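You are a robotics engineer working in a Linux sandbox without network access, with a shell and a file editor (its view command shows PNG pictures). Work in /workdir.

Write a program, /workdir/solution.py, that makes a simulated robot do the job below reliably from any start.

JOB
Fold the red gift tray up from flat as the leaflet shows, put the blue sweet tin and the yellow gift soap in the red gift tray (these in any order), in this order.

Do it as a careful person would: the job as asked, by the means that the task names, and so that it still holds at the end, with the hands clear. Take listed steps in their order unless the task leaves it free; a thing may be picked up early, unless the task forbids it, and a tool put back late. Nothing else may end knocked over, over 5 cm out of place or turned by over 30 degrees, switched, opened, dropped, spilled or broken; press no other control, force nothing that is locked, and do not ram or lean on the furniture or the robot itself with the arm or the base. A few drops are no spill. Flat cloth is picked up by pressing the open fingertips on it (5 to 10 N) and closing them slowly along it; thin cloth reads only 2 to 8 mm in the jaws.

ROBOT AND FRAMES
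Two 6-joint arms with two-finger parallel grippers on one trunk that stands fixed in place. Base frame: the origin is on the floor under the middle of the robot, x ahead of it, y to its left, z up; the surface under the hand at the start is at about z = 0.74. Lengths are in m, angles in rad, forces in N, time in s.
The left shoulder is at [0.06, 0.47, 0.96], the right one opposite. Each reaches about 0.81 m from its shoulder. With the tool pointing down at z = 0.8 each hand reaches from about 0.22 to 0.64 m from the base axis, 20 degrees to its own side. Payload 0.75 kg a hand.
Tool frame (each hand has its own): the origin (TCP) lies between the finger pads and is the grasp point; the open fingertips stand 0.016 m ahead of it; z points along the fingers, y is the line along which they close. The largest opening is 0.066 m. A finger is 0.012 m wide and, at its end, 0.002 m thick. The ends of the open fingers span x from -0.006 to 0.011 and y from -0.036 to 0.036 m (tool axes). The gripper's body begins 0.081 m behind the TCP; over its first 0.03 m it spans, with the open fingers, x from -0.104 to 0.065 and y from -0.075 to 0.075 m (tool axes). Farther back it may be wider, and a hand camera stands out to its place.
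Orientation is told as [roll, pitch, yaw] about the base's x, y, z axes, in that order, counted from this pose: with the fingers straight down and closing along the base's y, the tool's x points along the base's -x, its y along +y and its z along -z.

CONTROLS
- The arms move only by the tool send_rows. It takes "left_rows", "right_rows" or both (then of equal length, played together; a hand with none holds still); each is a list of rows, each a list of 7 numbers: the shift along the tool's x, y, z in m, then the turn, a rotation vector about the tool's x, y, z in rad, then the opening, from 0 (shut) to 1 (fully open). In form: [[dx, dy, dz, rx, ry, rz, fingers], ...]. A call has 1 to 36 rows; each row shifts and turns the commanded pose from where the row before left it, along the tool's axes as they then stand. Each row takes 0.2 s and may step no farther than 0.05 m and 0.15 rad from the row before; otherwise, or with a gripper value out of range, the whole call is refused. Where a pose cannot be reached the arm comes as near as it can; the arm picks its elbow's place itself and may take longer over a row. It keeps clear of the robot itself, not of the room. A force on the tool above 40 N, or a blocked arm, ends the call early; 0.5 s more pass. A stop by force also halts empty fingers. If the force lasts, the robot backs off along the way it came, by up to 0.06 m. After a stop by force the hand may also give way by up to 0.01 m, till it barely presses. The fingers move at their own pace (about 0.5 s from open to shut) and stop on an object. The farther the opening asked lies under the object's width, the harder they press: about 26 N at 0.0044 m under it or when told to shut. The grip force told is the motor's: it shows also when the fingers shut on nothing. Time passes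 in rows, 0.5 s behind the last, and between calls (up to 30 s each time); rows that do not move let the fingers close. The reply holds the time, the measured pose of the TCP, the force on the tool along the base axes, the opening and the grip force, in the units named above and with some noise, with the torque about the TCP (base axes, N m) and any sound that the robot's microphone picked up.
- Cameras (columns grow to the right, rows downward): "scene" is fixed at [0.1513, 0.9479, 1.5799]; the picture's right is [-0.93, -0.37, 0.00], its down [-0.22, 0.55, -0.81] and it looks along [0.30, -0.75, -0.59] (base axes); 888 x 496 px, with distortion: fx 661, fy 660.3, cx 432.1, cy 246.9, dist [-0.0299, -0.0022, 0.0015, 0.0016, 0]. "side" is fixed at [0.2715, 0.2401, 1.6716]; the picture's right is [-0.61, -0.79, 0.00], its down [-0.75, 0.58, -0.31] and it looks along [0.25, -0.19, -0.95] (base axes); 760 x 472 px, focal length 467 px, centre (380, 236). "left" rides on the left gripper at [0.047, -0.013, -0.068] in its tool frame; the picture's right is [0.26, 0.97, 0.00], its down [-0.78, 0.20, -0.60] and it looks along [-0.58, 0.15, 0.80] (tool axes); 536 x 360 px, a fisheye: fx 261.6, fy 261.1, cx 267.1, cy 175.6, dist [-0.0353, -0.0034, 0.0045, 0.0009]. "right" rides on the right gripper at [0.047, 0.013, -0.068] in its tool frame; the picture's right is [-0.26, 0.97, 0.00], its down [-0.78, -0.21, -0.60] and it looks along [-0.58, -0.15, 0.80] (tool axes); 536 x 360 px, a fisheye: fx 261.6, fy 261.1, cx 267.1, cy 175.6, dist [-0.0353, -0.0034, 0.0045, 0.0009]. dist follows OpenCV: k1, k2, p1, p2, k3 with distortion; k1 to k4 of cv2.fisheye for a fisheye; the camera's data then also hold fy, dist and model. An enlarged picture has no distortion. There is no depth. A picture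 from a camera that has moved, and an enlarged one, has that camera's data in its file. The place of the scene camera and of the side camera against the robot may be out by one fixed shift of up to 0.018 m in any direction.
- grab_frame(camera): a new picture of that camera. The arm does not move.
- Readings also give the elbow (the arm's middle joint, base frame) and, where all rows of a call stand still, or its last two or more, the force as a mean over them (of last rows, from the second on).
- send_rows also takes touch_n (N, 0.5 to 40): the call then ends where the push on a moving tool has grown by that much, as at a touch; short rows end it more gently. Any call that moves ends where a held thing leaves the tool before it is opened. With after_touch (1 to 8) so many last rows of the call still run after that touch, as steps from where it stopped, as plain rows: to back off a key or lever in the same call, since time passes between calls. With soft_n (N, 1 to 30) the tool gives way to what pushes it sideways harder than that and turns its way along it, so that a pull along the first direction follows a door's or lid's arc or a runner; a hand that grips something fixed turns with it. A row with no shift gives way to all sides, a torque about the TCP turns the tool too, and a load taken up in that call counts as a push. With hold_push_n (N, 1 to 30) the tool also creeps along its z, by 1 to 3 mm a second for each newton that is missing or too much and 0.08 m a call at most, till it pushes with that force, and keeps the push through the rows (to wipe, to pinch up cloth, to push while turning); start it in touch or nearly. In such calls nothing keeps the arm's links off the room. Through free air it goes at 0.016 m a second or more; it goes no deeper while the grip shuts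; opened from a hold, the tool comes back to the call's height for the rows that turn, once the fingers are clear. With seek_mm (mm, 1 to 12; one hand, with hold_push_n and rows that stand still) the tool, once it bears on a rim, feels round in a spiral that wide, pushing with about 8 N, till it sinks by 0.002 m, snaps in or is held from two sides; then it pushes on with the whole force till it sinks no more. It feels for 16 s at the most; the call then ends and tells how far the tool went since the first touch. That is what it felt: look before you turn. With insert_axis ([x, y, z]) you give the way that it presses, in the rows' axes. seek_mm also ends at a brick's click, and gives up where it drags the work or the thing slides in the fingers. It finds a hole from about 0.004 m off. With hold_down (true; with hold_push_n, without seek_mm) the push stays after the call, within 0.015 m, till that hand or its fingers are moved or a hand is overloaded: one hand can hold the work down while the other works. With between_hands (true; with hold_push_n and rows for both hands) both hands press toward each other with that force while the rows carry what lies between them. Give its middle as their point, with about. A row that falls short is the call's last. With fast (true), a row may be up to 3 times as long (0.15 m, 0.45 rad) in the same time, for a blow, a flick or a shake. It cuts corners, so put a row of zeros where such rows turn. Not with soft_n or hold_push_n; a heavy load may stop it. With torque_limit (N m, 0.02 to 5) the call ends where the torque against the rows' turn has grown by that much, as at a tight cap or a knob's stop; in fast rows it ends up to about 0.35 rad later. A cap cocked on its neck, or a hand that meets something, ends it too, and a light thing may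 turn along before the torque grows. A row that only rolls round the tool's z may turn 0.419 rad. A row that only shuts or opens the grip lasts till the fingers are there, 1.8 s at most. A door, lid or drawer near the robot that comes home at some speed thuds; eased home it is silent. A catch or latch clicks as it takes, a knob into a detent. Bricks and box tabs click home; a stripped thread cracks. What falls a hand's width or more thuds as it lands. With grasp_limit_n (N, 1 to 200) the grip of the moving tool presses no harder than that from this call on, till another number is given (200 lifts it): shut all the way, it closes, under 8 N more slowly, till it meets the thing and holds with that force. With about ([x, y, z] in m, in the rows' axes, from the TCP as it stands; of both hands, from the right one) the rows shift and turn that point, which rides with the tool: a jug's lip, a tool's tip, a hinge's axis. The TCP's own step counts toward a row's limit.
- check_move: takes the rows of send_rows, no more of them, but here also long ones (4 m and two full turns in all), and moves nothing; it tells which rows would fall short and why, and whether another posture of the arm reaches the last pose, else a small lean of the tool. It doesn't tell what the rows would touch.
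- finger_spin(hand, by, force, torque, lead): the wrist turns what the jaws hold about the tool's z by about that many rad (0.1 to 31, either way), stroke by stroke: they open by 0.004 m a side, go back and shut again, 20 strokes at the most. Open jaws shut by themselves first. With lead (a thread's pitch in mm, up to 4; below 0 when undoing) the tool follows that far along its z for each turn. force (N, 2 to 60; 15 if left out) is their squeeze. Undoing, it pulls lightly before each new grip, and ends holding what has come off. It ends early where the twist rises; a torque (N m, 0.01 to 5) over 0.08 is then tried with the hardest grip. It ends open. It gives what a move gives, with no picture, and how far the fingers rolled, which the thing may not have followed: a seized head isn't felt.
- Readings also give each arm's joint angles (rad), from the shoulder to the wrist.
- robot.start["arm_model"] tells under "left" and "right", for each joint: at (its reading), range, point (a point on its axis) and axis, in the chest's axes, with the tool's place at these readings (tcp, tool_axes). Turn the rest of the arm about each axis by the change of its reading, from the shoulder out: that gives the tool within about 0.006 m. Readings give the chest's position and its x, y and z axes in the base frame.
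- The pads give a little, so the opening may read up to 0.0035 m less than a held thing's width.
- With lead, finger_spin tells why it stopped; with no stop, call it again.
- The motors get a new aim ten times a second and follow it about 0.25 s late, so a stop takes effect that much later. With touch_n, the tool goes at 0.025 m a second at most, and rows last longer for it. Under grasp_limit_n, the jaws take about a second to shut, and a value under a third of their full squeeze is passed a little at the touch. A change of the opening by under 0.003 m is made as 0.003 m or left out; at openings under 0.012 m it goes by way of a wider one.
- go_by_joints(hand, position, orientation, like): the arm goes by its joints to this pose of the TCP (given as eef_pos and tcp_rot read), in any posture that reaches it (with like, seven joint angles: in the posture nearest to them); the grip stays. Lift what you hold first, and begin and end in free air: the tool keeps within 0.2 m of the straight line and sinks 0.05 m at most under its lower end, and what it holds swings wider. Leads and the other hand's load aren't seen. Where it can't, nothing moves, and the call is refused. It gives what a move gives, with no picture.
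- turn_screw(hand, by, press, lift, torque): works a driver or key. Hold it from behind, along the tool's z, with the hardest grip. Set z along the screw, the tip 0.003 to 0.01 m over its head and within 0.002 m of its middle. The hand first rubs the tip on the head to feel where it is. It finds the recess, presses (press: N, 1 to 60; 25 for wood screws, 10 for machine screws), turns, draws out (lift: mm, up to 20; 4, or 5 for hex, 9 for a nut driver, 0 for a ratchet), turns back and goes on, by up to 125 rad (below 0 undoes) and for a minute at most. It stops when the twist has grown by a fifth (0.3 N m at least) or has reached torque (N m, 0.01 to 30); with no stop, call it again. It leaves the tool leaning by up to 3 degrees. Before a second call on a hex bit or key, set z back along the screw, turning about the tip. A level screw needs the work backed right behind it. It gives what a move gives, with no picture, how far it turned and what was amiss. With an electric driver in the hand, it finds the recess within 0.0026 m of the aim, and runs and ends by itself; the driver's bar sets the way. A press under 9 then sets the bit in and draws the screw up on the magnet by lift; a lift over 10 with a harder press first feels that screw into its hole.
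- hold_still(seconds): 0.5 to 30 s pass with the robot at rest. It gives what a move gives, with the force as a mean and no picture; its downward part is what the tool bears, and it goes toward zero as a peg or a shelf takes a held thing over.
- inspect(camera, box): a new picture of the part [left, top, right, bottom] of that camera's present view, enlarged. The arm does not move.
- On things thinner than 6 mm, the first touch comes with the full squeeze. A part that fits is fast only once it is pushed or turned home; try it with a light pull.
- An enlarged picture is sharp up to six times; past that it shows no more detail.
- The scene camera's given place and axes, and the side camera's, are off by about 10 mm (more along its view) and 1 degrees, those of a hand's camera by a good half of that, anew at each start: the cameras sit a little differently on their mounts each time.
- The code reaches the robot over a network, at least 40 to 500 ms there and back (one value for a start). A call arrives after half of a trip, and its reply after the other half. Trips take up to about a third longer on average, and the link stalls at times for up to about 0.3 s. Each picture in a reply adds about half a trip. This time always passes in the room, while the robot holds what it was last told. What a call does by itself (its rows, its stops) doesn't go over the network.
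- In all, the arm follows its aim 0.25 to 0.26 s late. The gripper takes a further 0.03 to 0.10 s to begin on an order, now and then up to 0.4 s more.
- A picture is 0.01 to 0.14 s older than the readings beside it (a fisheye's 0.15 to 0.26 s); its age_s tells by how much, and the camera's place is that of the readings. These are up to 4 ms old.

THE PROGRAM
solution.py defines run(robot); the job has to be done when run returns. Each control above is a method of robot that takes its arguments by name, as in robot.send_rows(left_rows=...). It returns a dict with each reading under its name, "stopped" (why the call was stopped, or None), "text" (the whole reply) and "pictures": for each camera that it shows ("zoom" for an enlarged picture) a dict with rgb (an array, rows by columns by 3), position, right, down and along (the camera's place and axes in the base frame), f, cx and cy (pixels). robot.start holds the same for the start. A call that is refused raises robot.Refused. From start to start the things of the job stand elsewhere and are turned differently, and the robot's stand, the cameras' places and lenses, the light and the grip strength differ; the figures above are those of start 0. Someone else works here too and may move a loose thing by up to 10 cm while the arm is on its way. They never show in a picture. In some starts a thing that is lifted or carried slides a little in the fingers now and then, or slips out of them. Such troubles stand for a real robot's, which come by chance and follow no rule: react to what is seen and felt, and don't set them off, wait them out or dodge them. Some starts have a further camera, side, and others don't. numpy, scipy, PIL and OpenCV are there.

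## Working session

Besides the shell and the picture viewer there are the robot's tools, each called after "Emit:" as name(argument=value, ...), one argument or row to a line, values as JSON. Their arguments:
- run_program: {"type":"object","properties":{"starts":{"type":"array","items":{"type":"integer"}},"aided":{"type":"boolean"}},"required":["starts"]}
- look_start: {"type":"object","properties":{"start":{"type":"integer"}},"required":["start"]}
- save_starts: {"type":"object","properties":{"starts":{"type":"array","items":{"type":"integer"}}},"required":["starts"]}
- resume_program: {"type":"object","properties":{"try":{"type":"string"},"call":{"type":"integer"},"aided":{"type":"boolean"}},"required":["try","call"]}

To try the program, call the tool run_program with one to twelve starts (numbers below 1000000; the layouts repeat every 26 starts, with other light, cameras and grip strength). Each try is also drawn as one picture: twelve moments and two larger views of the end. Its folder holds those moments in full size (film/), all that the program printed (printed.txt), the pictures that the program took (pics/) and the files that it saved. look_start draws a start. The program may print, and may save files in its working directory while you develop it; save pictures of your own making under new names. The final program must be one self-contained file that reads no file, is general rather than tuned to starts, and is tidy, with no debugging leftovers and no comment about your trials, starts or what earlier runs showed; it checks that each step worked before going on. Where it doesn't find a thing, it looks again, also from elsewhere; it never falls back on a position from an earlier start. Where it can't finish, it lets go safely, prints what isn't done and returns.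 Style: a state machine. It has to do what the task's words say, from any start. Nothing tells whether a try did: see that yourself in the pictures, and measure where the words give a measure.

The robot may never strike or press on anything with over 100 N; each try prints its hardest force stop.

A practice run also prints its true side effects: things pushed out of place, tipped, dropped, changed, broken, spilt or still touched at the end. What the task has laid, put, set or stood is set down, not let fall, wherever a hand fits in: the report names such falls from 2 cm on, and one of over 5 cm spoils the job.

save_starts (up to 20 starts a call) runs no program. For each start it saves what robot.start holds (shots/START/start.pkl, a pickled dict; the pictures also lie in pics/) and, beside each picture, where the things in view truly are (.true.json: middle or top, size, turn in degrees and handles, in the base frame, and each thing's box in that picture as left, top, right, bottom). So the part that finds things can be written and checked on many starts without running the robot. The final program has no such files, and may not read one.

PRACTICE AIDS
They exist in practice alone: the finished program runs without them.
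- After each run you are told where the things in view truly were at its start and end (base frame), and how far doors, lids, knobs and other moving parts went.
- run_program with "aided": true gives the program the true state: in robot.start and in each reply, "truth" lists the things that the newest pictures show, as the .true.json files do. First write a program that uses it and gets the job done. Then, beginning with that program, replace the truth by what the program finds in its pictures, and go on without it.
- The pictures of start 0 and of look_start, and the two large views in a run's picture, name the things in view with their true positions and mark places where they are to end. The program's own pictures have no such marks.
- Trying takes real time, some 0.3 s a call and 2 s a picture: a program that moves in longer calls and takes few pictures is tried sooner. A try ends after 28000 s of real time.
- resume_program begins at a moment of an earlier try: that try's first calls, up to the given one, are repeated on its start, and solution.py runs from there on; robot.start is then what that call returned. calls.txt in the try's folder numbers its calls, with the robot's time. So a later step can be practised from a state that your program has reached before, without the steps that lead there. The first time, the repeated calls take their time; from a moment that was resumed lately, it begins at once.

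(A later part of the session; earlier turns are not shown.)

View /workdir/pics/a.png

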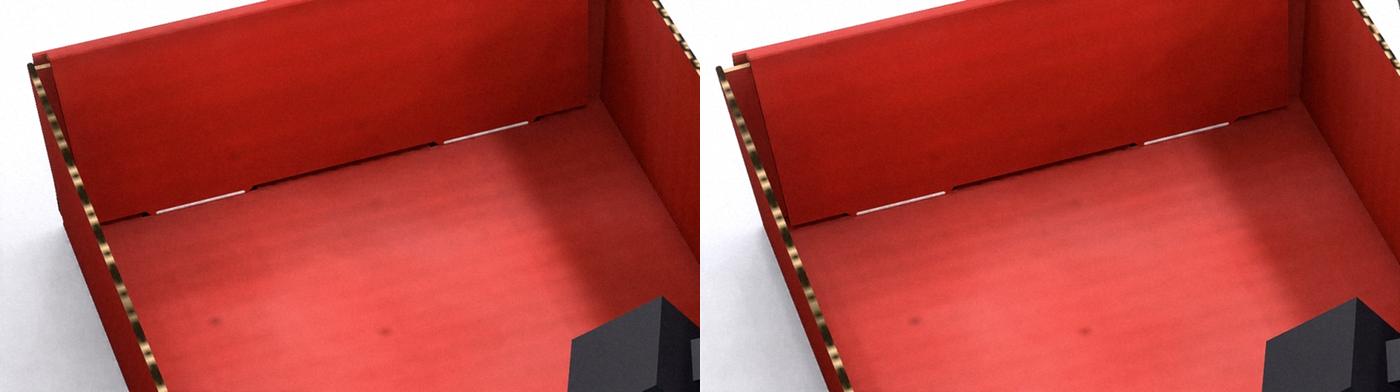

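```bash
cd /workdir/dev; wc -l *.py; cat lib1.py
```

```text
   12 coll.py
   21 e1.py
   11 e10.py
   11 e11.py
   38 e12.py
   29 e13.py
   56 e14.py
    6 e15.py
   19 e16.py
    8 e17.py
   13 e18.py
    6 e19.py
   15 e2.py
    9 e20.py
    8 e21.py
    7 e22.py
   11 e23.py
    8 e24.py
    8 e25.py
   11 e26.py
   11 e27.py
   23 e3.py
    8 e3a.py
   17 e4.py
   26 e5.py
   28 e6.py
   13 e7.py
   18 e8.py
   18 e9.py
   16 ear.py
   50 end.py
   15 fitk.py
   11 fitk2.py
    9 grid.py
  190 lib0.py
  167 lib1.py
   31 mock.py
   10 mont.py
   16 ortho.py
   74 prim.py
   10 t1.py
   11 t2.py
   27 t3.py
   14 t4.py
   15 t5.py
   58 wall.py
 1193 total
import numpy as np, cv2, pickle, builtins, re
from PIL import Image
import os; REAL=os.getcwd()!='/tmp/mock'
np.set_printoptions(precision=4, suppress=True, linewidth=200)
_log=open('log.txt','w') if __name__!='lib1' else None
def print(*a,**k): builtins.print(*a,**k,file=_log,flush=True)
from scipy.spatial.transform import Rotation as Rot
STD=('time_s','left_eef','right_eef','left_tcp','right_tcp','left_contact','right_contact','left_torque','right_torque','left_gripper','right_gripper','left_joint ','right_joint ','left_elbow','right_elbow','left joints allow','right joints allow','chest ','left_mean','right_mean','stops so far')
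def extra(r): return [l for l in r['text'].split('\n') if not l.startswith(STD)]
R0=np.diag([-1.,1.,-1.]); UP=np.array([0,0,1.]); TIP=np.array([0.0025,0,0.016]); TZ=0.74; OPEN=0.066
HANDS=('left','right'); OTHER={'left':'right','right':'left'}; SIDE={'left':1,'right':-1}
def rpy2R(r): return Rot.from_euler('xyz',r).as_matrix()@R0
def R2rpy(R): return Rot.from_matrix(R@R0).as_euler('xyz')
def rv(v): return cv2.Rodrigues(np.asarray(v,float))[0]
def logR(R): return Rot.from_matrix(R).as_rotvec()
def unit(v): v=np.asarray(v,float); return v/max(np.linalg.norm(v),1e-9)
def frame(z,y):
    z=unit(z); y=np.asarray(y,float); y=unit(y-z*(y@z)); return np.column_stack([np.cross(y,z),y,z])
class Kin:
    def __init__(s,start,h):
        m=start['arm_model'][h]; k=[0,1,3,4,5,6]; s.k=k
        s.at=np.array(m['at'])[k]; s.rng=np.array(m['range'])[k]; c=np.array(start['chest position'])
        s.pt=np.array(m['point'])[k]+c; s.ax=np.array([unit(a) for a in np.array(m['axis'])[k]])
        s.p=np.array(m['tcp'])+c; U,_,V=np.linalg.svd(np.array(m['tool_axes']).T); s.R=U@V
    def fk(s,q,full=False):
        R=np.eye(3); t=np.zeros(3); P=[];A=[]
        for i in range(6):
            P.append(R@s.pt[i]+t); A.append(R@s.ax[i])
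            Ri=rv(s.ax[i]*(q[i]-s.at[i])); t=R@(s.pt[i]-Ri@s.pt[i])+t; R=R@Ri
        p=R@s.p+t; R=R@s.R
        return (p,R,np.array(P),np.array(A)) if full else (p,R)
    def jac(s,q):
        p,R,P,A=s.fk(q,True); return np.vstack([np.cross(A,p-P).T,A.T])
    def ik(s,p,R,q=None,it=60):
        q=s.at.copy() if q is None else np.array(q,float)
        for _ in range(it):
            p0,Rc,P,A=s.fk(q,True); e=np.r_[p-p0,0.3*cv2.Rodrigues(R@Rc.T)[0].ravel()]
            if np.linalg.norm(e)<1e-4: break
            J=np.vstack([np.cross(A,p0-P).T,0.3*A.T]); dq=J.T@np.linalg.solve(J@J.T+1e-4*np.eye(6),e)
            q=np.clip(q+dq*min(1,0.4/np.abs(dq).max()),s.rng[:,0],s.rng[:,1])
        return q,np.linalg.norm(e)
def proj(P,X):
    d=np.atleast_2d(X)-P['position']; c=np.stack([d@P['right'],d@P['down'],d@P['along']],-1); x=c[:,0]/c[:,2]; y=c[:,1]/c[:,2]
    m=P.get('model')
    if m=='fisheye':
        r=np.hypot(c[:,0],c[:,1]); th=np.arctan2(r,c[:,2]); k=P['dist']; t=th*(1+k[0]*th**2+k[1]*th**4+k[2]*th**6+k[3]*th**8); x=c[:,0]/r*t; y=c[:,1]/r*t
    elif m=='radial':
        k1,k2,p1,p2,k3=P['dist']; r2=x*x+y*y; f=1+k1*r2+k2*r2**2+k3*r2**3; x,y=x*f+2*p1*x*y+p2*(r2+2*x*x),y*f+p1*(r2+2*y*y)+2*p2*x*y
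    return np.stack([P['cx']+P['f']*x,P['cy']+P.get('fy',P['f'])*y],-1)
KJ=np.array([100,200,300,40,60,20.]); DEAD=np.array([3,17,8,5,5,4])*1e-3; BIAS=np.array([-1,-7,0,-3,-1,0])*1e-3
class Goal:
    def __init__(s,X,R,w=0,F=(0,0,0),finger=0):
        s.R=R; s.w=w; s.F=np.array(F,float); s.X=np.array(X,float)-finger*R[:,1]*w/2
    def but(s,d=(0,0,0),**k):
        g=Goal(s.X+d,s.R,s.w,s.F); g.__dict__.update({a:(np.array(v,float) if a in 'XF' else v) for a,v in k.items()}); return g
class Bot:
    def __init__(s,robot,resume=None):
        s.r=robot; s.start=robot.start; s.n=0; s.S={}
        if resume:
            d='/workdir/runs/'+resume[0]; s.start=pickle.load(open(d+'/start.pkl','rb'))
            s.S={k:v for k,v in pickle.load(open(d+'/states.pkl','rb')).items() if k<=resume[1]}
        pickle.dump(s.start,open('start.pkl','wb'))
        s.K={h:Kin(s.start,h) for h in HANDS}
        if resume: s.__dict__.update(pickle.loads(s.S[max(s.S)])); s.n=resume[1]; return
        s.last=robot.start; s.truth=s.last.get('truth'); s.cmd={}; s.goal={}; s.qd={}; s.qn={}; s.play={}; s.dz={'left':0,'right':0}
        for h in HANDS: s.sync(h,s.last[h+'_gripper_width'])
    def sync(s,h,w=None):
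        p,R=s.meas(h); s.cmd[h]=(p,R); s.goal[h]=Goal(s.tip(h),R,s.goal[h].w if w is None else min(w,OPEN)); s.qd[h]=s.K[h].ik(p,R,s.q(h))[0]; s.qn[h]=s.qd[h]; s.play[h]=np.zeros(6)
    def meas(s,h): return np.array(s.last[h+'_eef_pos']),rpy2R(s.last[h+'_tcp_rot'])
    def tip(s,h): p,R=s.meas(h); return p+R@TIP-UP*s.dz[h]
    def q(s,h): return np.array(s.last[h+'_joint angles'])[[0,1,3,4,5,6]]
    def call(s,name,**kw):
        r=getattr(s.r,name)(**kw); s.n+=1
        if r.get('truth'):
            t={x['name']:x for x in s.truth}; t.update({x['name']:x for x in r['truth']}); s.truth=list(t.values())
        if 'left_eef_pos' in r:
            s.last=r
            if extra(r) and r['text']: print('   EXTRA',s.n,[('LOST' if 'held thing' in x and 'click' not in x else x[:120]) for x in extra(r)])
        return r
    def keep(s):
        s.S[s.n]=pickle.dumps({k:(getattr(s,k) if k!='last' else {a:v for a,v in s.last.items() if a!='pictures'}) for k in ('cmd','qd','qn','play','last','truth','dz')}|{'goal_':{h:vars(g) for h,g in s.goal.items()}}); pickle.dump(s.S,open('states.pkl','wb'))
    def anchor(s,h,X=None,**k):
        g=s.goal[h]=s.goal[h].but(X=s.tip(h) if X is None else X,**k); s.qd[h]=s.K[h].ik(g.X+UP*s.dz[h]-g.R@TIP,g.R,s.qd[h])[0]; return g
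    def wait(s,t): s.call('hold_still',seconds=t); s.keep()
    def mv(s,W,step=0.025,turn=0.11,fast=False,fric=1,hold=2,rest=1,**kw):
        W={h:(w if isinstance(w,list) else [w]) for h,w in W.items()}
        ns=np.ones(len(next(iter(W.values()))),int)
        for h,w in W.items():
            for k,(a,g) in enumerate(zip([s.goal[h]]+w,w)):
                ns[k]=max(ns[k],np.ceil(max(np.linalg.norm(g.X-a.X)/step,np.linalg.norm(logR(a.R.T@g.R))/turn,np.linalg.norm(g.F-a.F)/(20 if fast else 6))-1e-6))
        C={}; QQ={h:[] for h in W}
        for h,w in W.items():
            C[h]=[]
            for a,g,n in zip([s.goal[h]]+w,w,ns):
                wv=logR(a.R.T@g.R)
                for t in np.arange(1,n+1)/n:
                    R=a.R@rv(wv*t); X=a.X+(g.X-a.X)*t+UP*s.dz[h]; F=a.F+(g.F-a.F)*t
                    q,e=s.K[h].ik(X-R@TIP,R,s.qd[h])
                    if e>1e-3: raise RuntimeError(f'IK FAIL {h} {X} {q} {e}')
                    qn=q+s.K[h].jac(q).T@np.r_[F,np.cross(R@TIP,F)]/KJ+BIAS
                    play=np.clip((q-s.qd[h])/0.0015,-1,1); s.qd[h]=q; QQ[h].append(q)
                    C[h].append((*s.K[h].fk(qn+DEAD*play*fric),a.w+(g.w-a.w)*t))
            C[h]+=[C[h][-1]]*hold+[(*s.K[h].fk(qn),g.w)]*rest
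            s.goal[h]=w[-1]
        cl=min(clearance(s.K,{h:QQ[h][i] if h in W else s.qd[h] for h in HANDS},{h:C[h][i][2] if h in W else s.goal[h].w for h in HANDS}) for i in list(range(0,sum(ns),3))+[-1])
        if cl<0.02: print(f'   CLOSE {cl*1000:.0f}')
        s.lost=False; N=sum(ns)+hold+rest; i=0; was=dict(s.cmd)
        while i<N:
            rows={h:[] for h in C}; idx=[]
            while i<N:
                n=int(max(np.ceil(max(np.linalg.norm(C[h][i][0]-s.cmd[h][0])/0.049,np.linalg.norm(logR(s.cmd[h][1].T@C[h][i][1]))/0.149)+1e-9) for h in C))
                if len(idx)+n>36: break
                for h in C:
                    p,R=s.cmd[h]; p1,R1,w=C[h][i]; r=logR(R.T@R1)/n
                    for _ in range(n): rows[h].append([float(x) for x in (*(R.T@(p1-p)/n),*r,min(1,max(0,w/OPEN)))]); R=R@rv(r)
                    s.cmd[h]=(p1,R1)
                idx+=[i]*n; i+=1
            r=s.call('send_rows',**{h+'_rows':v for h,v in rows.items()},**kw)
            if r['stopped'] and 'held thing' in r['text']:
                s.lost=True; i=min(idx[int(re.search(r'stopped in row (\d+)',r['text']).group(1))-1],N-2)
                for h in HANDS:
                    s.cmd[h]=s.meas(h)
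                    if h not in C: C[h]=[(*was[h],s.goal[h].w)]*N
            elif r['stopped'] or 'short' in r['text']:
                for h in HANDS: s.sync(h)
                break
        s.keep(); return r
def begin(robot,resume=None):
    b=Bot(robot,resume)
    if resume:
        b.goal={}
        for h,d in b.goal_.items(): b.goal[h]=Goal(d['X'],d['R'],d['w'],d['F'])
    return b
def zoom(b,cam,X,half,name=None):
    P=b.start['pictures'][cam]; u,v=proj(P,X)[0]; w=half*P['f']/np.linalg.norm(X-P['position']); H,W=P['rgb'].shape[:2]; h=w*H/W
    u=np.clip(u,w,W-w); v=np.clip(v,h,H-h)
    Z=b.call('inspect',camera=cam,box=[int(u-w),int(v-h),int(u+w),int(v+h)])['pictures']['zoom']; b.keep()
    if name: pickle.dump((Z,{k:v for k,v in b.last.items() if k!='pictures'},b.truth),open(name+'.pkl','wb'))
    return Z
def snap(b,cam,name=None):
    Z=b.call('grab_frame',camera=cam)['pictures'][cam]; b.keep()
    if name: pickle.dump((Z,{k:v for k,v in b.last.items() if k!='pictures'},b.truth),open(name+'.pkl','wb'))
    return Z
class Tray:
    def __init__(s,b=None,c=None,u=None):
        if b is not None:
            t=[x for x in b.truth if x['name']=='red gift tray'][0]; c=t['centre']; a=np.radians(t['yaw']); u=np.array([np.cos(a),np.sin(a),0])
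            s.flip=u[1]<0
            if s.flip: u=-u
        s.c=np.array([*c[:2],TZ]); s.u=np.array(u,float); s.v=np.array([u[1],-u[0],0]); s.M=np.column_stack([s.u,s.v,UP])
    def P(s,u,v,w): return s.c+s.M@np.array([u,v,w])
    def D(s,u,v,w): return unit(s.M@np.array([u,v,w]))
    def inv(s,X): return s.M.T@(X-s.c)
def ang(b):
    fl=Tray(b).flip; o={}
    for x in b.truth:
        if 'now' in x and 'tray' in x['name']:
            w=x['name'].split()[3:]; mp={'left':'L' if fl else 'R','right':'R' if fl else 'L','front':'N' if fl else 'F','back':'F' if fl else 'N','wall':'','ear':'e','inner':'i','outer':'o','top':'t'}
            o[''.join(mp[k] for k in w)]=x['now']
    return o
def st(b,tag='',hands=HANDS):
    a=ang(b); T=Tray(b); t=[x for x in b.truth if x['name']=='red gift tray'][0]
    f=lambda v,k=1:'('+' '.join(f'{x*k:.0f}' for x in v)+')'
    o=f"[{b.n}] {tag} "+' '.join(f'{k}={a[k]:.{1 if abs(a[k])<5 else 0}f}' for k in ('N','F','LNe','LFe','RNe','RFe','Lo','Lt','Li','Ro','Rt','Ri') if k in a and abs(a[k])>0.4)+f" T{f(np.array(t['centre'])-UP*TZ,1000)}{np.degrees(np.arctan2(-T.u[0],T.u[1])):.0f}/{t['tilt']}"
    for h in ([hands] if isinstance(hands,str) else hands):
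        o+=f" | {h[0]} {f(T.inv(b.tip(h)),1000)} d{f(T.inv(b.goal[h].X),1000)} F{f(T.M.T@b.last[h+'_contact_force'])} w{b.last[h+'_gripper_width']*1000:.0f}"
    print(o)
```

```bash
cd /workdir/dev; cat coll.py prim.py wall.py
```

```text
from scipy.spatial import cKDTree
def _box(x,y,z,d=0.008):
    g=np.meshgrid(*[np.linspace(a,c,int(np.ceil((c-a)/d))+1) for a,c in (x,y,z)],indexing='ij'); P=np.stack([a.ravel() for a in g],1)
    return P[np.any([np.isclose(P[:,i],e) for i,r in enumerate((x,y,z)) for e in r],0)]
_BODY=np.vstack([_box((-0.022,0.022),(-0.075,0.075),(-0.10,-0.072)),_box((0.03,0.065),(-0.03,0.03),(-0.10,-0.06)),_box((-0.104,-0.02),(-0.028,0.028),(-0.14,-0.085)),_box((-0.035,0.035),(-0.04,0.04),(-0.22,-0.10))])
_FING=np.array([(0.0025+sx*(0.006+0.29*min(d,0.065)),y,0.016-d) for d in np.linspace(0,0.088,15) for sx in (-1,0,1) for y in (0.087*d,0.002+min(0.47*d,0.03))])
def hand_pts(K,q,w):
    p,R,P,A=K.fk(q,True); f=_FING+[0,w/2,0]
    return np.vstack([f,f*[1,-1,1],_BODY])@R.T+p, P[2]+np.linspace(0,1,12)[:,None]*(P[4]-P[2])
def clearance(K,q,w):
    (a,fa),(c,fc)=[hand_pts(K[h],q[h],w[h]) for h in HANDS]; ta=cKDTree(a); tc=cKDTree(c)
    return min(ta.query(c)[0].min(),ta.query(fc)[0].min()-0.045,tc.query(fa)[0].min()-0.045)
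def pinR(T,h,lean=0.7): return frame(T.D(-SIDE[h]*lean,0,-1),T.D(0,SIDE[h],0))
def pinU(T,h,lean=0.6): return frame(T.D(-SIDE[h]*lean,0,-1),T.u)
def hop(b,h,z=0.1): g=b.goal[h]; return Goal(g.X+UP*max(0,TZ+z-g.X[2]),g.R,g.w)
def press(b,P,N):
    """P: hand -> (point, R). come down and press"""
    fly(b,{h:Goal(X+UP*0.02,R) for h,(X,R) in P.items()})
    b.mv({h:Goal(X,R,F=-UP*6) for h,(X,R) in P.items()},step=0.005)
    for h,(X,R) in P.items(): b.dz[h]+=b.tip(h)[2]-X[2]; b.anchor(h)
    b.mv({h:b.goal[h].but(F=-UP*N) for h in P})
def rise(b,hands,z=0.1):
    b.mv({h:[b.goal[h].but(F=(0,0,0)),b.goal[h].but(UP*(TZ+z-b.goal[h].X[2]),F=(0,0,0))] for h in hands})

def drag(b,c,N=6):
    T=Tray(b); press(b,{h:(T.P(SIDE[h]*0.08,0,0.002),pinU(T,h,0.55)) for h in HANDS},N)
    a=np.arctan2(-T.u[0],T.u[1]); W={h:[] for h in HANDS}; at={h:T.inv(b.tip(h))*[1,1,0]+UP*0.002 for h in HANDS}
    for t in np.linspace(0,1,6)[1:]:
        T1=Tray(c=T.c[:2]+(np.array(c)-T.c[:2])*t,u=[-np.sin(a*(1-t)),np.cos(a*(1-t)),0])
        for h in HANDS: X=T1.P(*at[h]); W[h].append(Goal(X,pinU(T1,h,0.55),F=-UP*N+0.4*N*unit(X-T.P(*at[h]))))
    b.mv(W,step=0.012,fric=0); 0
    for k in range(3):
        e={h:(W[h][-1].X-b.tip(h))*[1,1,0] for h in HANDS}
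        if max(np.linalg.norm(x) for x in e.values())<0.004: break
        b.mv({h:b.goal[h].but(e[h]) for h in HANDS},step=0.005,fric=0); 0
    for h in HANDS: b.anchor(h)
    rise(b,HANDS); st(b,'dragged',[])
def park(b,h): fly(b,{h:Goal([0.36,SIDE[h]*0.33,0.92],R0,0)})

def pinch(b,h,E,o,y,key,top=0.7,Fd=22,grip=3,push=6,hold=5):
    """E: point on the free edge; o: outward; y: tool y direction (+-o)"""
    out=np.sign(y@o); Rl=lambda a:frame(-o*np.sin(a)-UP*np.cos(a),y)
    fz=lambda k:b.tip(h)+k*out*b.meas(h)[1][:,1]*b.last[h+'_gripper_width']/2
    def show(tag): st(b,f'{tag} zo={1000*(fz(1)[2]-TZ):.1f} zi={1000*(fz(-1)[2]-TZ):.1f} g={b.last[h+"_gripper_force"]} tq={np.cross(o,UP)@b.last[h+"_torque"]:.2f}',h)
    A=E+o*0.010
    b.mv({h:[hop(b,h,0.07),Goal(A+UP*0.07,Rl(0.14),OPEN,finger=out),Goal(A+UP*0.02,Rl(0.14),OPEN,finger=out)]})
    b.mv({h:Goal(A,Rl(0.14),OPEN,-UP*8,out)},step=0.005); show('out')
    b.dz[h]+=fz(1)[2]-A[2]; b.anchor(h)
    b.mv({h:[Goal(A,Rl(0.14),OPEN,-UP*4,out),Goal(E-o*0.002,Rl(0.14),OPEN,-UP*4-o*3,out)]},step=0.004); show('slid')
    g=b.anchor(h); X=fz(1); X[2]=TZ
    b.mv({h:[g.but(F=-UP*Fd),g.but(F=-UP*Fd-o*push)]}); show('load')
    def at(a):
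        G=Goal(X,Rl(a),OPEN,-UP*Fd-o*push,out) if a>0.024 else Goal(X-o*OPEN+UP*0.0016,Rl(a),OPEN,-UP*Fd-o*push,-out)
        G.w=0.05; return G
    b.goal[h]=b.goal[h].but(w=0.05)
    for aa in (0.1,0.05,0.0,-0.05,-0.1):
        b.mv({h:at(aa)},turn=0.01,grasp_limit_n=grip,hold=0,rest=0); show(f'rot{aa:.2f}')
    for aa in (-0.2,-0.35,-top):
        b.mv({h:at(aa)},turn=0.03); show(f'rot{aa:.2f}')
    b.wait(hold); show('held')
    g=b.anchor(h); b.mv({h:[g.but(w=OPEN,F=-UP*Fd),g.but(w=OPEN,F=(0,0,0)),g.but(UP*0.05,w=OPEN,F=(0,0,0))]},grasp_limit_n=200); show('off')

def solve(b,h,g):
    K=b.K[h]; p=g.X+UP*b.dz[h]-g.R@TIP; d=p-K.pt[1]; q=K.at.copy(); q[0]+=np.arctan2(d[1],d[0])-np.arctan2(*(K.p-K.pt[1])[1::-1]); q[1:5]=(0.5,1.0,0,1.4)
    x=np.cross(g.R[:,2],K.fk(q)[1][:,2]); Rn=rv(unit(x)*np.arcsin(min(1,np.linalg.norm(x))))@g.R
    r=logR(K.fk(q)[1].T@Rn)[2]*np.sign(K.fk(q,True)[3][5]@K.fk(q)[1][:,2]); q[5]=np.clip((q[5]+r+np.pi)%(2*np.pi)-np.pi,-3,3)
    return K.ik(p,g.R,q)
def fly(b,W,z=0.1,**kw):
    """rise, go by a joint-space line to above each goal, come down"""
    P={}
    for h,g in W.items():
        a=hop(b,h,z); top=g.but(UP*max(0,TZ+z-g.X[2]),F=(0,0,0)); K=b.K[h]
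        q0=K.ik(a.X+UP*b.dz[h]-a.R@TIP,a.R,b.qd[h])[0]; q1,e=solve(b,h,top)
        if e>1e-3: raise RuntimeError(f'NO POSE {h} {top.X} {q1}')
        P[h]=[a]
        for t in np.linspace(0,1,7)[1:]:
            p,R=K.fk(q0+(q1-q0)*t); X=p+R@TIP-UP*b.dz[h]; P[h].append(Goal(X,R,a.w+(g.w-a.w)*t))
        P[h].append(g)
    return b.mv(P,step=0.04,turn=0.14,**kw)
def score(b,h,P):
    q,e=solve(b,h,P[0]); c=0.04; o=OTHER[h]
    for g in P:
        q,e=b.K[h].ik(g.X-g.R@TIP,g.R,q)
        if e>1e-3: return -1
        c=min(c,clearance(b.K,{h:q,o:b.qd[o]},{h:g.w,o:b.goal[o].w}),0.02+(3.05-abs(q[5]))*0.05)
    return c
def tool(T,h,s,lean,side=0,flip=1):
    """fingers closing across a long wall; lean>0: body outward; side: body toward own shoulder"""
    R=frame(T.D(-SIDE[h]*np.sin(side),0,-np.cos(side)),T.v*SIDE[h]*flip)
    return rv(np.cross(UP,s*T.v)*lean)@R
def finger(b,h,d):
    y=b.meas(h)[1][:,1]; return b.tip(h)+y*np.sign(y@d)*b.last[h+'_gripper_width']/2
def FG(X,R,d,w=OPEN,F=(0,0,0)): return Goal(X,R,w,F,np.sign(R[:,1]@d))
def relay(b,s,A,B,Fd=22,G=3):
    T=Tray(b); o=s*T.v; key='N' if s<0 else 'F'; ax=np.cross(o,UP)
    R=lambda h,a,side=0:tool(T,h,s,a,side,-1)
    E={h:T.P(SIDE[h]*0.08,s*0.123,0) for h in HANDS}; L=[]
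    def show(t): L.append(f"{t}:{ang(b)[key]:.1f}/s{(T.c-Tray(b).c)@o*1000:.0f}"+''.join('[w%.0f q%.1f %.0f,%.1f]'%(b.last[h+'_gripper_width']*1000,ax@b.last[h+'_torque'],s*Tray(b).inv(finger(b,h,o))[1]*1000-123,(finger(b,h,o)[2]-TZ)*1000) for h in (A,B)))
    def flush(): print(f'[{b.n}]',' '.join(L)); L.clear()
    fly(b,{h:FG(E[h]+o*0.01+UP*0.02,R(h,0.14),o) for h in HANDS},0.08,grasp_limit_n=200)
    b.mv({h:FG(E[h]+o*0.01,R(h,0.14),o,F=-UP*8) for h in HANDS},step=0.005)
    for h in HANDS: b.dz[h]+=finger(b,h,o)[2]-TZ; b.anchor(h)
    b.mv({h:FG(E[h]-o*0.002,R(h,0.14),o,F=-UP*6-o*3) for h in HANDS},step=0.003); show('slid')
    X={h:finger(b,h,o)*[1,1,0]+UP*TZ for h in HANDS}; F=-UP*Fd-o*5
    b.anchor(A); b.anchor(B)
    b.mv({h:FG(X[h],R(h,0.14),o,F=F) for h in HANDS}); a={h:0.14 for h in HANDS}; todo=list(HANDS)
    while todo:
        for h in todo: a[h]-=0.02
        b.mv({h:FG(X[h],R(h,a[h]),o,F=F) for h in todo},turn=0.01,hold=0,rest=0)
        todo=[h for h in todo if ax@b.last[h+'_torque']>0.1 and a[h]>-0.15]
    show(f'a{a[A]:.2f},{a[B]:.2f}')
    Xi={h:b.goal[h].X-R(h,a[h])[:,1]*np.sign(R(h,a[h])[:,1]@o)*OPEN/2 for h in HANDS}
    sweep=lambda h,x,w:b.mv({h:FG(Xi[h],R(h,x),-o,F=F).but(w=w)},turn=0.01,hold=0,rest=0)
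    def shut(h,w,G): b.goal[h]=b.goal[h].but(w=w); b.mv({h:b.goal[h].but()},hold=3,rest=0,fric=0,grasp_limit_n=G)
    b.mv({A:FG(X[A],R(A,a[A]+0.03),o,F=F)},turn=0.01,hold=0,rest=0)
    shut(A,0.05,G); show('shut')
    sweep(A,a[A]-0.04,0.05); show('up'); sweep(A,a[A]-0.08,0.05); show('up')
    shut(B,0.04,4); show('B'); shut(A,OPEN,G); show('open'); flush()
    for x in (0.1,0.2,0.35,0.5):
        sweep(B,a[B]-x,0.04); show(f'{x}')
        if ang(b)[key]<2 and REAL: break
    flush()
    return ang(b)[key]>20 or not REAL
def grip(b,h,w,G):
    b.goal[h]=b.goal[h].but(w=w); b.call('send_rows',**{h+'_rows':[[0,0,0,0,0,0,w/OPEN]]},grasp_limit_n=G); b.keep()

d=np.radians
def wallG(T,h,s,u,th,r,w,F=0,flip=1):
    o=s*T.v; return Goal(T.P(u,s*0.071,0.001)+r*(o*np.cos(th)+UP*np.sin(th)),tool(T,h,s,np.pi/2-th,0,flip),w,-UP*F)
def TT(x,y,a=0): return Tray(c=[x,y],u=[-np.sin(a),np.cos(a),0])
def takeover(b,A,B,u=0.0,r=0.026,top=128):
    s=-1; T=Tray(b); g=b.anchor(A); G=lambda th,r,w,F=0,T=T:wallG(T,A,s,u,d(th),r,w,F)
    b.mv({A:[g.but(F=(0,0,0)),g.but(UP*0.07+T.u*0.02,F=(0,0,0)),g.but(UP*0.08+T.u*0.08,F=(0,0,0))]}); fly(b,{A:G(45,0.08,0.03)},0.08); b.mv({A:G(45,r,0.03)},step=0.012,grasp_limit_n=200)
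    grip(b,A,0,200); grip(b,B,OPEN,200); st(b,'clamp')
    g=b.anchor(B,w=OPEN); b.mv({B:[g.but(F=(0,0,0)),g.but(UP*0.06-T.u*0.02,F=(0,0,0))]}); park(b,B)
    T2=TT(0.39,0.05)
    b.mv({A:[G(th,r,0,4) for th in (45,60,75,90)]+[G(90,r,0,2,T2)]})
    b.mv({A:[G(th,r,0,5,T2) for th in np.linspace(90,top,4)]}); st(b,'over',A); b.wait(15)
    b.mv({A:[G(th,r,0,2,T2) for th in np.linspace(top,80,4)]})
def turn(b,A,u=0.0,r=0.026):
    G=lambda th,T,z,F=0:wallG(T,A,-1,u,d(th),r,0,F).but(UP*z)
    g=b.goal[A]
    b.mv({A:[g.but(UP*0.08,F=(0,0,0))]+[G(88,TT(0.38,0.13,a),0.17) for a in np.linspace(0,np.pi,7)]+[G(88,TT(0.40,0.09,np.pi),0.06),G(90,TT(0.40,0.09,np.pi),0.0,3)]},turn=0.14); st(b,'down',A)
    grip(b,A,0.05,200); b.anchor(A); rise(b,[A]); st(b,'turned',[])
```

```bash
cd /workdir/dev; cat ear.py end.py e26.py e27.py
```

```text
def holdG(T,h,u,th=83,w=0,F=0,side=0.3,r=0.026):
    o=-T.v; th=d(th); return Goal(T.P(u,-0.071,0.001)+r*(o*np.cos(th)+UP*np.sin(th)),tool(T,h,-1,np.pi/2-th,side,-1),w,-UP*F)
def hold(b,h,u,F=5,**k):
    T=Tray(b); fly(b,{h:holdG(T,h,u,w=0.045,**k)},0.09); grip(b,h,0,200); b.mv({h:holdG(T,h,u,F=F,**k)})
def letgo(b,h,w=0.04,z=0.1):
    b.mv({h:b.goal[h].but(F=(0,0,0))},hold=0); grip(b,h,w,200); rise(b,[h],z)
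def earG(T,h,s,phi,w,flip,th=82,r=0.036,z=0.028):
    e=SIDE[h]*T.u; up=s*T.v*np.cos(d(th))+UP*np.sin(d(th)); n=np.cross(e,up); n*=-np.sign(n@T.v*s)
    t=e*np.cos(d(phi))+n*np.sin(d(phi)); m=-e*np.sin(d(phi))+n*np.cos(d(phi))
    return Goal(T.P(SIDE[h]*0.103,s*0.071,0.001)+up*z+t*r,frame(-up,m*flip),w)
def ear(b,h,s,top=150):
    T=Tray(b); flip=max((1,-1),key=lambda f:score(b,h,[earG(T,h,s,p,0,f) for p in np.linspace(0,top,6)]))
    G=lambda p,w=0:earG(T,h,s,p,w,flip)
    fly(b,{h:G(0,0.045)},0.09); grip(b,h,0,200)
    b.mv({h:[G(p) for p in np.linspace(0,top,9)]},turn=0.14); st(b,'over'); b.wait(12)
    b.mv({h:[G(p) for p in np.linspace(top,88,4)]},turn=0.14); letgo(b,h,0.03); st(b,'ear',[])
def thing(b,n): return [x for x in b.truth if n in x['name']][0]
def move_thing(b,h,n,to):
    t=thing(b,n); c=np.array(t['centre']); y=np.array([0,1.,0])
    if 'soap' in n: a=d(t['yaw']); y=np.array([-np.sin(a),np.cos(a),0]); y*=np.sign(y[1])
    R=frame(-UP,y); X=np.array([*c[:2],TZ+0.008])
    fly(b,{h:Goal(X+UP*0.05,R,OPEN)},0.09); b.mv({h:Goal(X,R,OPEN)},step=0.012); grip(b,h,0.04,12); b.wait(0.5)
    fly(b,{h:Goal([*to,TZ+0.008],R,0.04)},0.09); st(b,'put',h); grip(b,h,OPEN,200); rise(b,[h])
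def endG(T,h,u,z,lean,w,flip=1,finger=0,F=(0,0,0),v=0):
    """u: distance from the middle toward this hand's end; lean>0: body outward; finger +1: outer (lower) one"""
    e=SIDE[h]*T.u; R=frame(-e*np.sin(lean)-UP*np.cos(lean),e*flip); return Goal(T.P(SIDE[h]*u,v,z),R,w,F,finger*flip)
def flap(b,h):
    T=Tray(b); o=[]
    for x in b.truth:
        if 'inner wall' in x['name']:
            p=T.inv(np.array(x['centre']))
            if p[0]*SIDE[h]>0: return f'flap({p[0]*1000:.0f} {p[2]*1000:.0f})'
def lift_end(b,B,A):
    T=Tray(b); L=0.8; f=1; G=lambda u,z,w=OPEN,F=(0,0,0):endG(T,B,u,z,L,w,f,1,F)
    fly(b,{B:G(0.228,0.015)},0.09); b.mv({B:G(0.228,0,F=-UP*5)},step=0.005); b.dz[B]+=finger(b,B,SIDE[B]*T.u)[2]-TZ; b.anchor(B); st(b,f'landed dz{b.dz[B]:.4f} q{b.q(B)}',B)
    g=b.goal[A]; b.mv({A:g.but(UP*0.032,F=(0,0,0))},step=0.01); st(b,'lifted '+flap(b,B),A)
    b.mv({B:G(0.18,0.002)},step=0.01); st(b,'under '+flap(b,B),B)
    b.mv({A:g.but(F=-UP*8)},step=0.01); st(b,'lowered '+flap(b,B),A)
    def C(ao,ai,r=0.026,w=0): return endG(T,B,0.1055+0.054*np.cos(d(ao))+r*np.cos(d(ai)),0.001+0.054*np.sin(d(ao))+r*np.sin(d(ai)),d(90-ai),w,f)
    b.mv({B:[C(5,44,w=0.012)]},step=0.006); grip(b,B,0,200); st(b,'clamped',B)
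def crease_end(b,B,A,top=98):
    T=Tray(b); f=1
    def C(ao,ai,r=0.028,w=0,F=0): return endG(T,B,0.1055+0.054*np.cos(d(ao))+r*np.cos(d(ai)),0.001+0.054*np.sin(d(ao))+r*np.sin(d(ai)),d(90-ai),w,f,F=-UP*F)
    b.mv({B:[C(0,a,F=6) for a in np.linspace(44,top,6)]},step=0.012); st(b,'over'); b.wait(12); st(b,'held',B)
    b.mv({B:[C(a,top+a/4) for a in (20,40,60,75)]},step=0.012); st(b,"up",B); b.wait(10)
    b.mv({B:C(42,90)},step=0.012); grip(b,B,0.03,200); b.mv({B:C(42,90,0.075,0.03)}); st(b,'free',[])
def pin(b,A,u=0.03,N=18,lean=0.4):
    T=Tray(b); press(b,{A:(T.P(SIDE[A]*u,0,0.002),pinU(T,A,lean))},N)
def roll(b,B,r=0.04,u0=0.1055):
    T=Tray(b); f=1; a=ang(b); k=B[0].upper(); ao=a[k+'o']; ai=ao+a[k+'t']+a[k+'i']
    if not REAL: ao,ai=48,50
    e=lambda a:np.array([np.cos(d(a)),np.sin(d(a))])
    def V(ao,ai,off=0,r=r):
        H=np.array([u0,0])+0.054*e(ao); Pi=H+r*e(ai)+(0.003+off)*e(ai-90); Po=H-0.032*e(ao)+0.001*e(ao-90); D=Pi-Po
        return endG(T,B,*Pi,min(np.arctan2(D[1],-D[0]),d(58)),min(np.linalg.norm(D),OPEN),f,-1)
    fly(b,{B:V(ao,ai,0.04)},0.09)
    for p in ((ao,ai),(70,85),(90,115),(90,140),(90,165),(90,190),(90,210),(90,230),(90,250)):
        b.mv({B:V(*p,r=min(r,np.interp(p[1],(170,250),(r,0.034))))},step=0.006,turn=0.05); st(b,f'V{p[1]:.0f} g{b.last[B+"_gripper_force"]}',B)
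        if p[1]==230: zoom(b,'scene',T.P(SIDE[B]*0.1,0,0.03),0.12)
    b.mv({B:endG(T,B,u0-0.002,0.021,0,0.008,f)},step=0.006,turn=0.05); grip(b,B,0,200); st(b,'squeezed'); b.wait(2)
    grip(b,B,0.03,200); st(b,'free',[]); rise(b,[B]); st(b,'off',[])
def raise_end(b,B,r=0.082):
    T=Tray(b); G=lambda a,r=r:endG(T,B,0.1055+r*np.cos(d(a)),r*np.sin(d(a)),0.8,OPEN,1,1)
    b.mv({B:[G(2,0.076),G(15),G(30),G(45)]},step=0.012); st(b,'45',B)
    b.mv({B:[G(60),G(75),G(88)]},step=0.012); st(b,'88',B); b.wait(10)
    b.mv({B:[G(70),G(50),G(35),G(35,0.15)]}); st(b,'free',[])
def run(robot):
    b=begin(robot,('046_start4',187) if REAL else None); B='left'
    if not REAL: drag(b,(0.385,0)); park(b,'right'); fly(b,{B:endG(Tray(b),B,0.09,0.03,0.3,0.03)})
    T=Tray(b); G=lambda z,a,w,F=0:endG(T,B,0.107,z,a,w,1,1,-UP*F)
    b.mv({B:[G(0.018,0,0.028),G(0.006,0,0.028)]},step=0.004); st(b,'deep',B)
    b.mv({B:G(0.009,-0.1,0.028)},step=0.004); st(b,'lean',B)
    for w in (0.018,0.012,0.006): b.mv({B:G(0.009,-0.1,w)},step=0.002); st(b,f'w {b.last[B+"_gripper_force"]}',B)
    grip(b,B,0,200); st(b,'squeezed',B); b.wait(2)
    b.mv({B:G(0.009,0.0,0,12)},step=0.002); st(b,'down',B)
    for G_ in (8,3): grip(b,B,0,G_); b.wait(1); st(b,f'G{G_} {b.last[B+"_gripper_force"]}',B)
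    grip(b,B,0.03,200); st(b,'free',[]); rise(b,[B]); st(b,'off',[])
def run(robot):
    b=begin(robot,('047_start4',203) if REAL else None); B='left'
    if not REAL: drag(b,(0.385,0)); park(b,'right')
    else: letgo(b,'right'); park(b,'right'); st(b,'free',[])
    T=Tray(b); zoom(b,'scene',T.P(0.1,0,0.02),0.09)
    G=lambda u,z,F=0:endG(T,B,u,z,0,0,1,0,-UP*F)
    R=frame(-UP,T.v); G=lambda u,z,F=0:Goal(T.P(u,0,z),R,0,-UP*F)
    fly(b,{B:G(0.104,0.07)})
    for F in (5,10,16,24): b.mv({B:G(0.104,0.054,F)},step=0.005); st(b,f'F{F}',B)
    b.wait(12); st(b,'held',B); rise(b,[B]); st(b,'off',[]); park(b,B); b.wait(20); st(b,'later',[])
    zoom(b,'scene',T.P(0.1,0,0.02),0.09)
```

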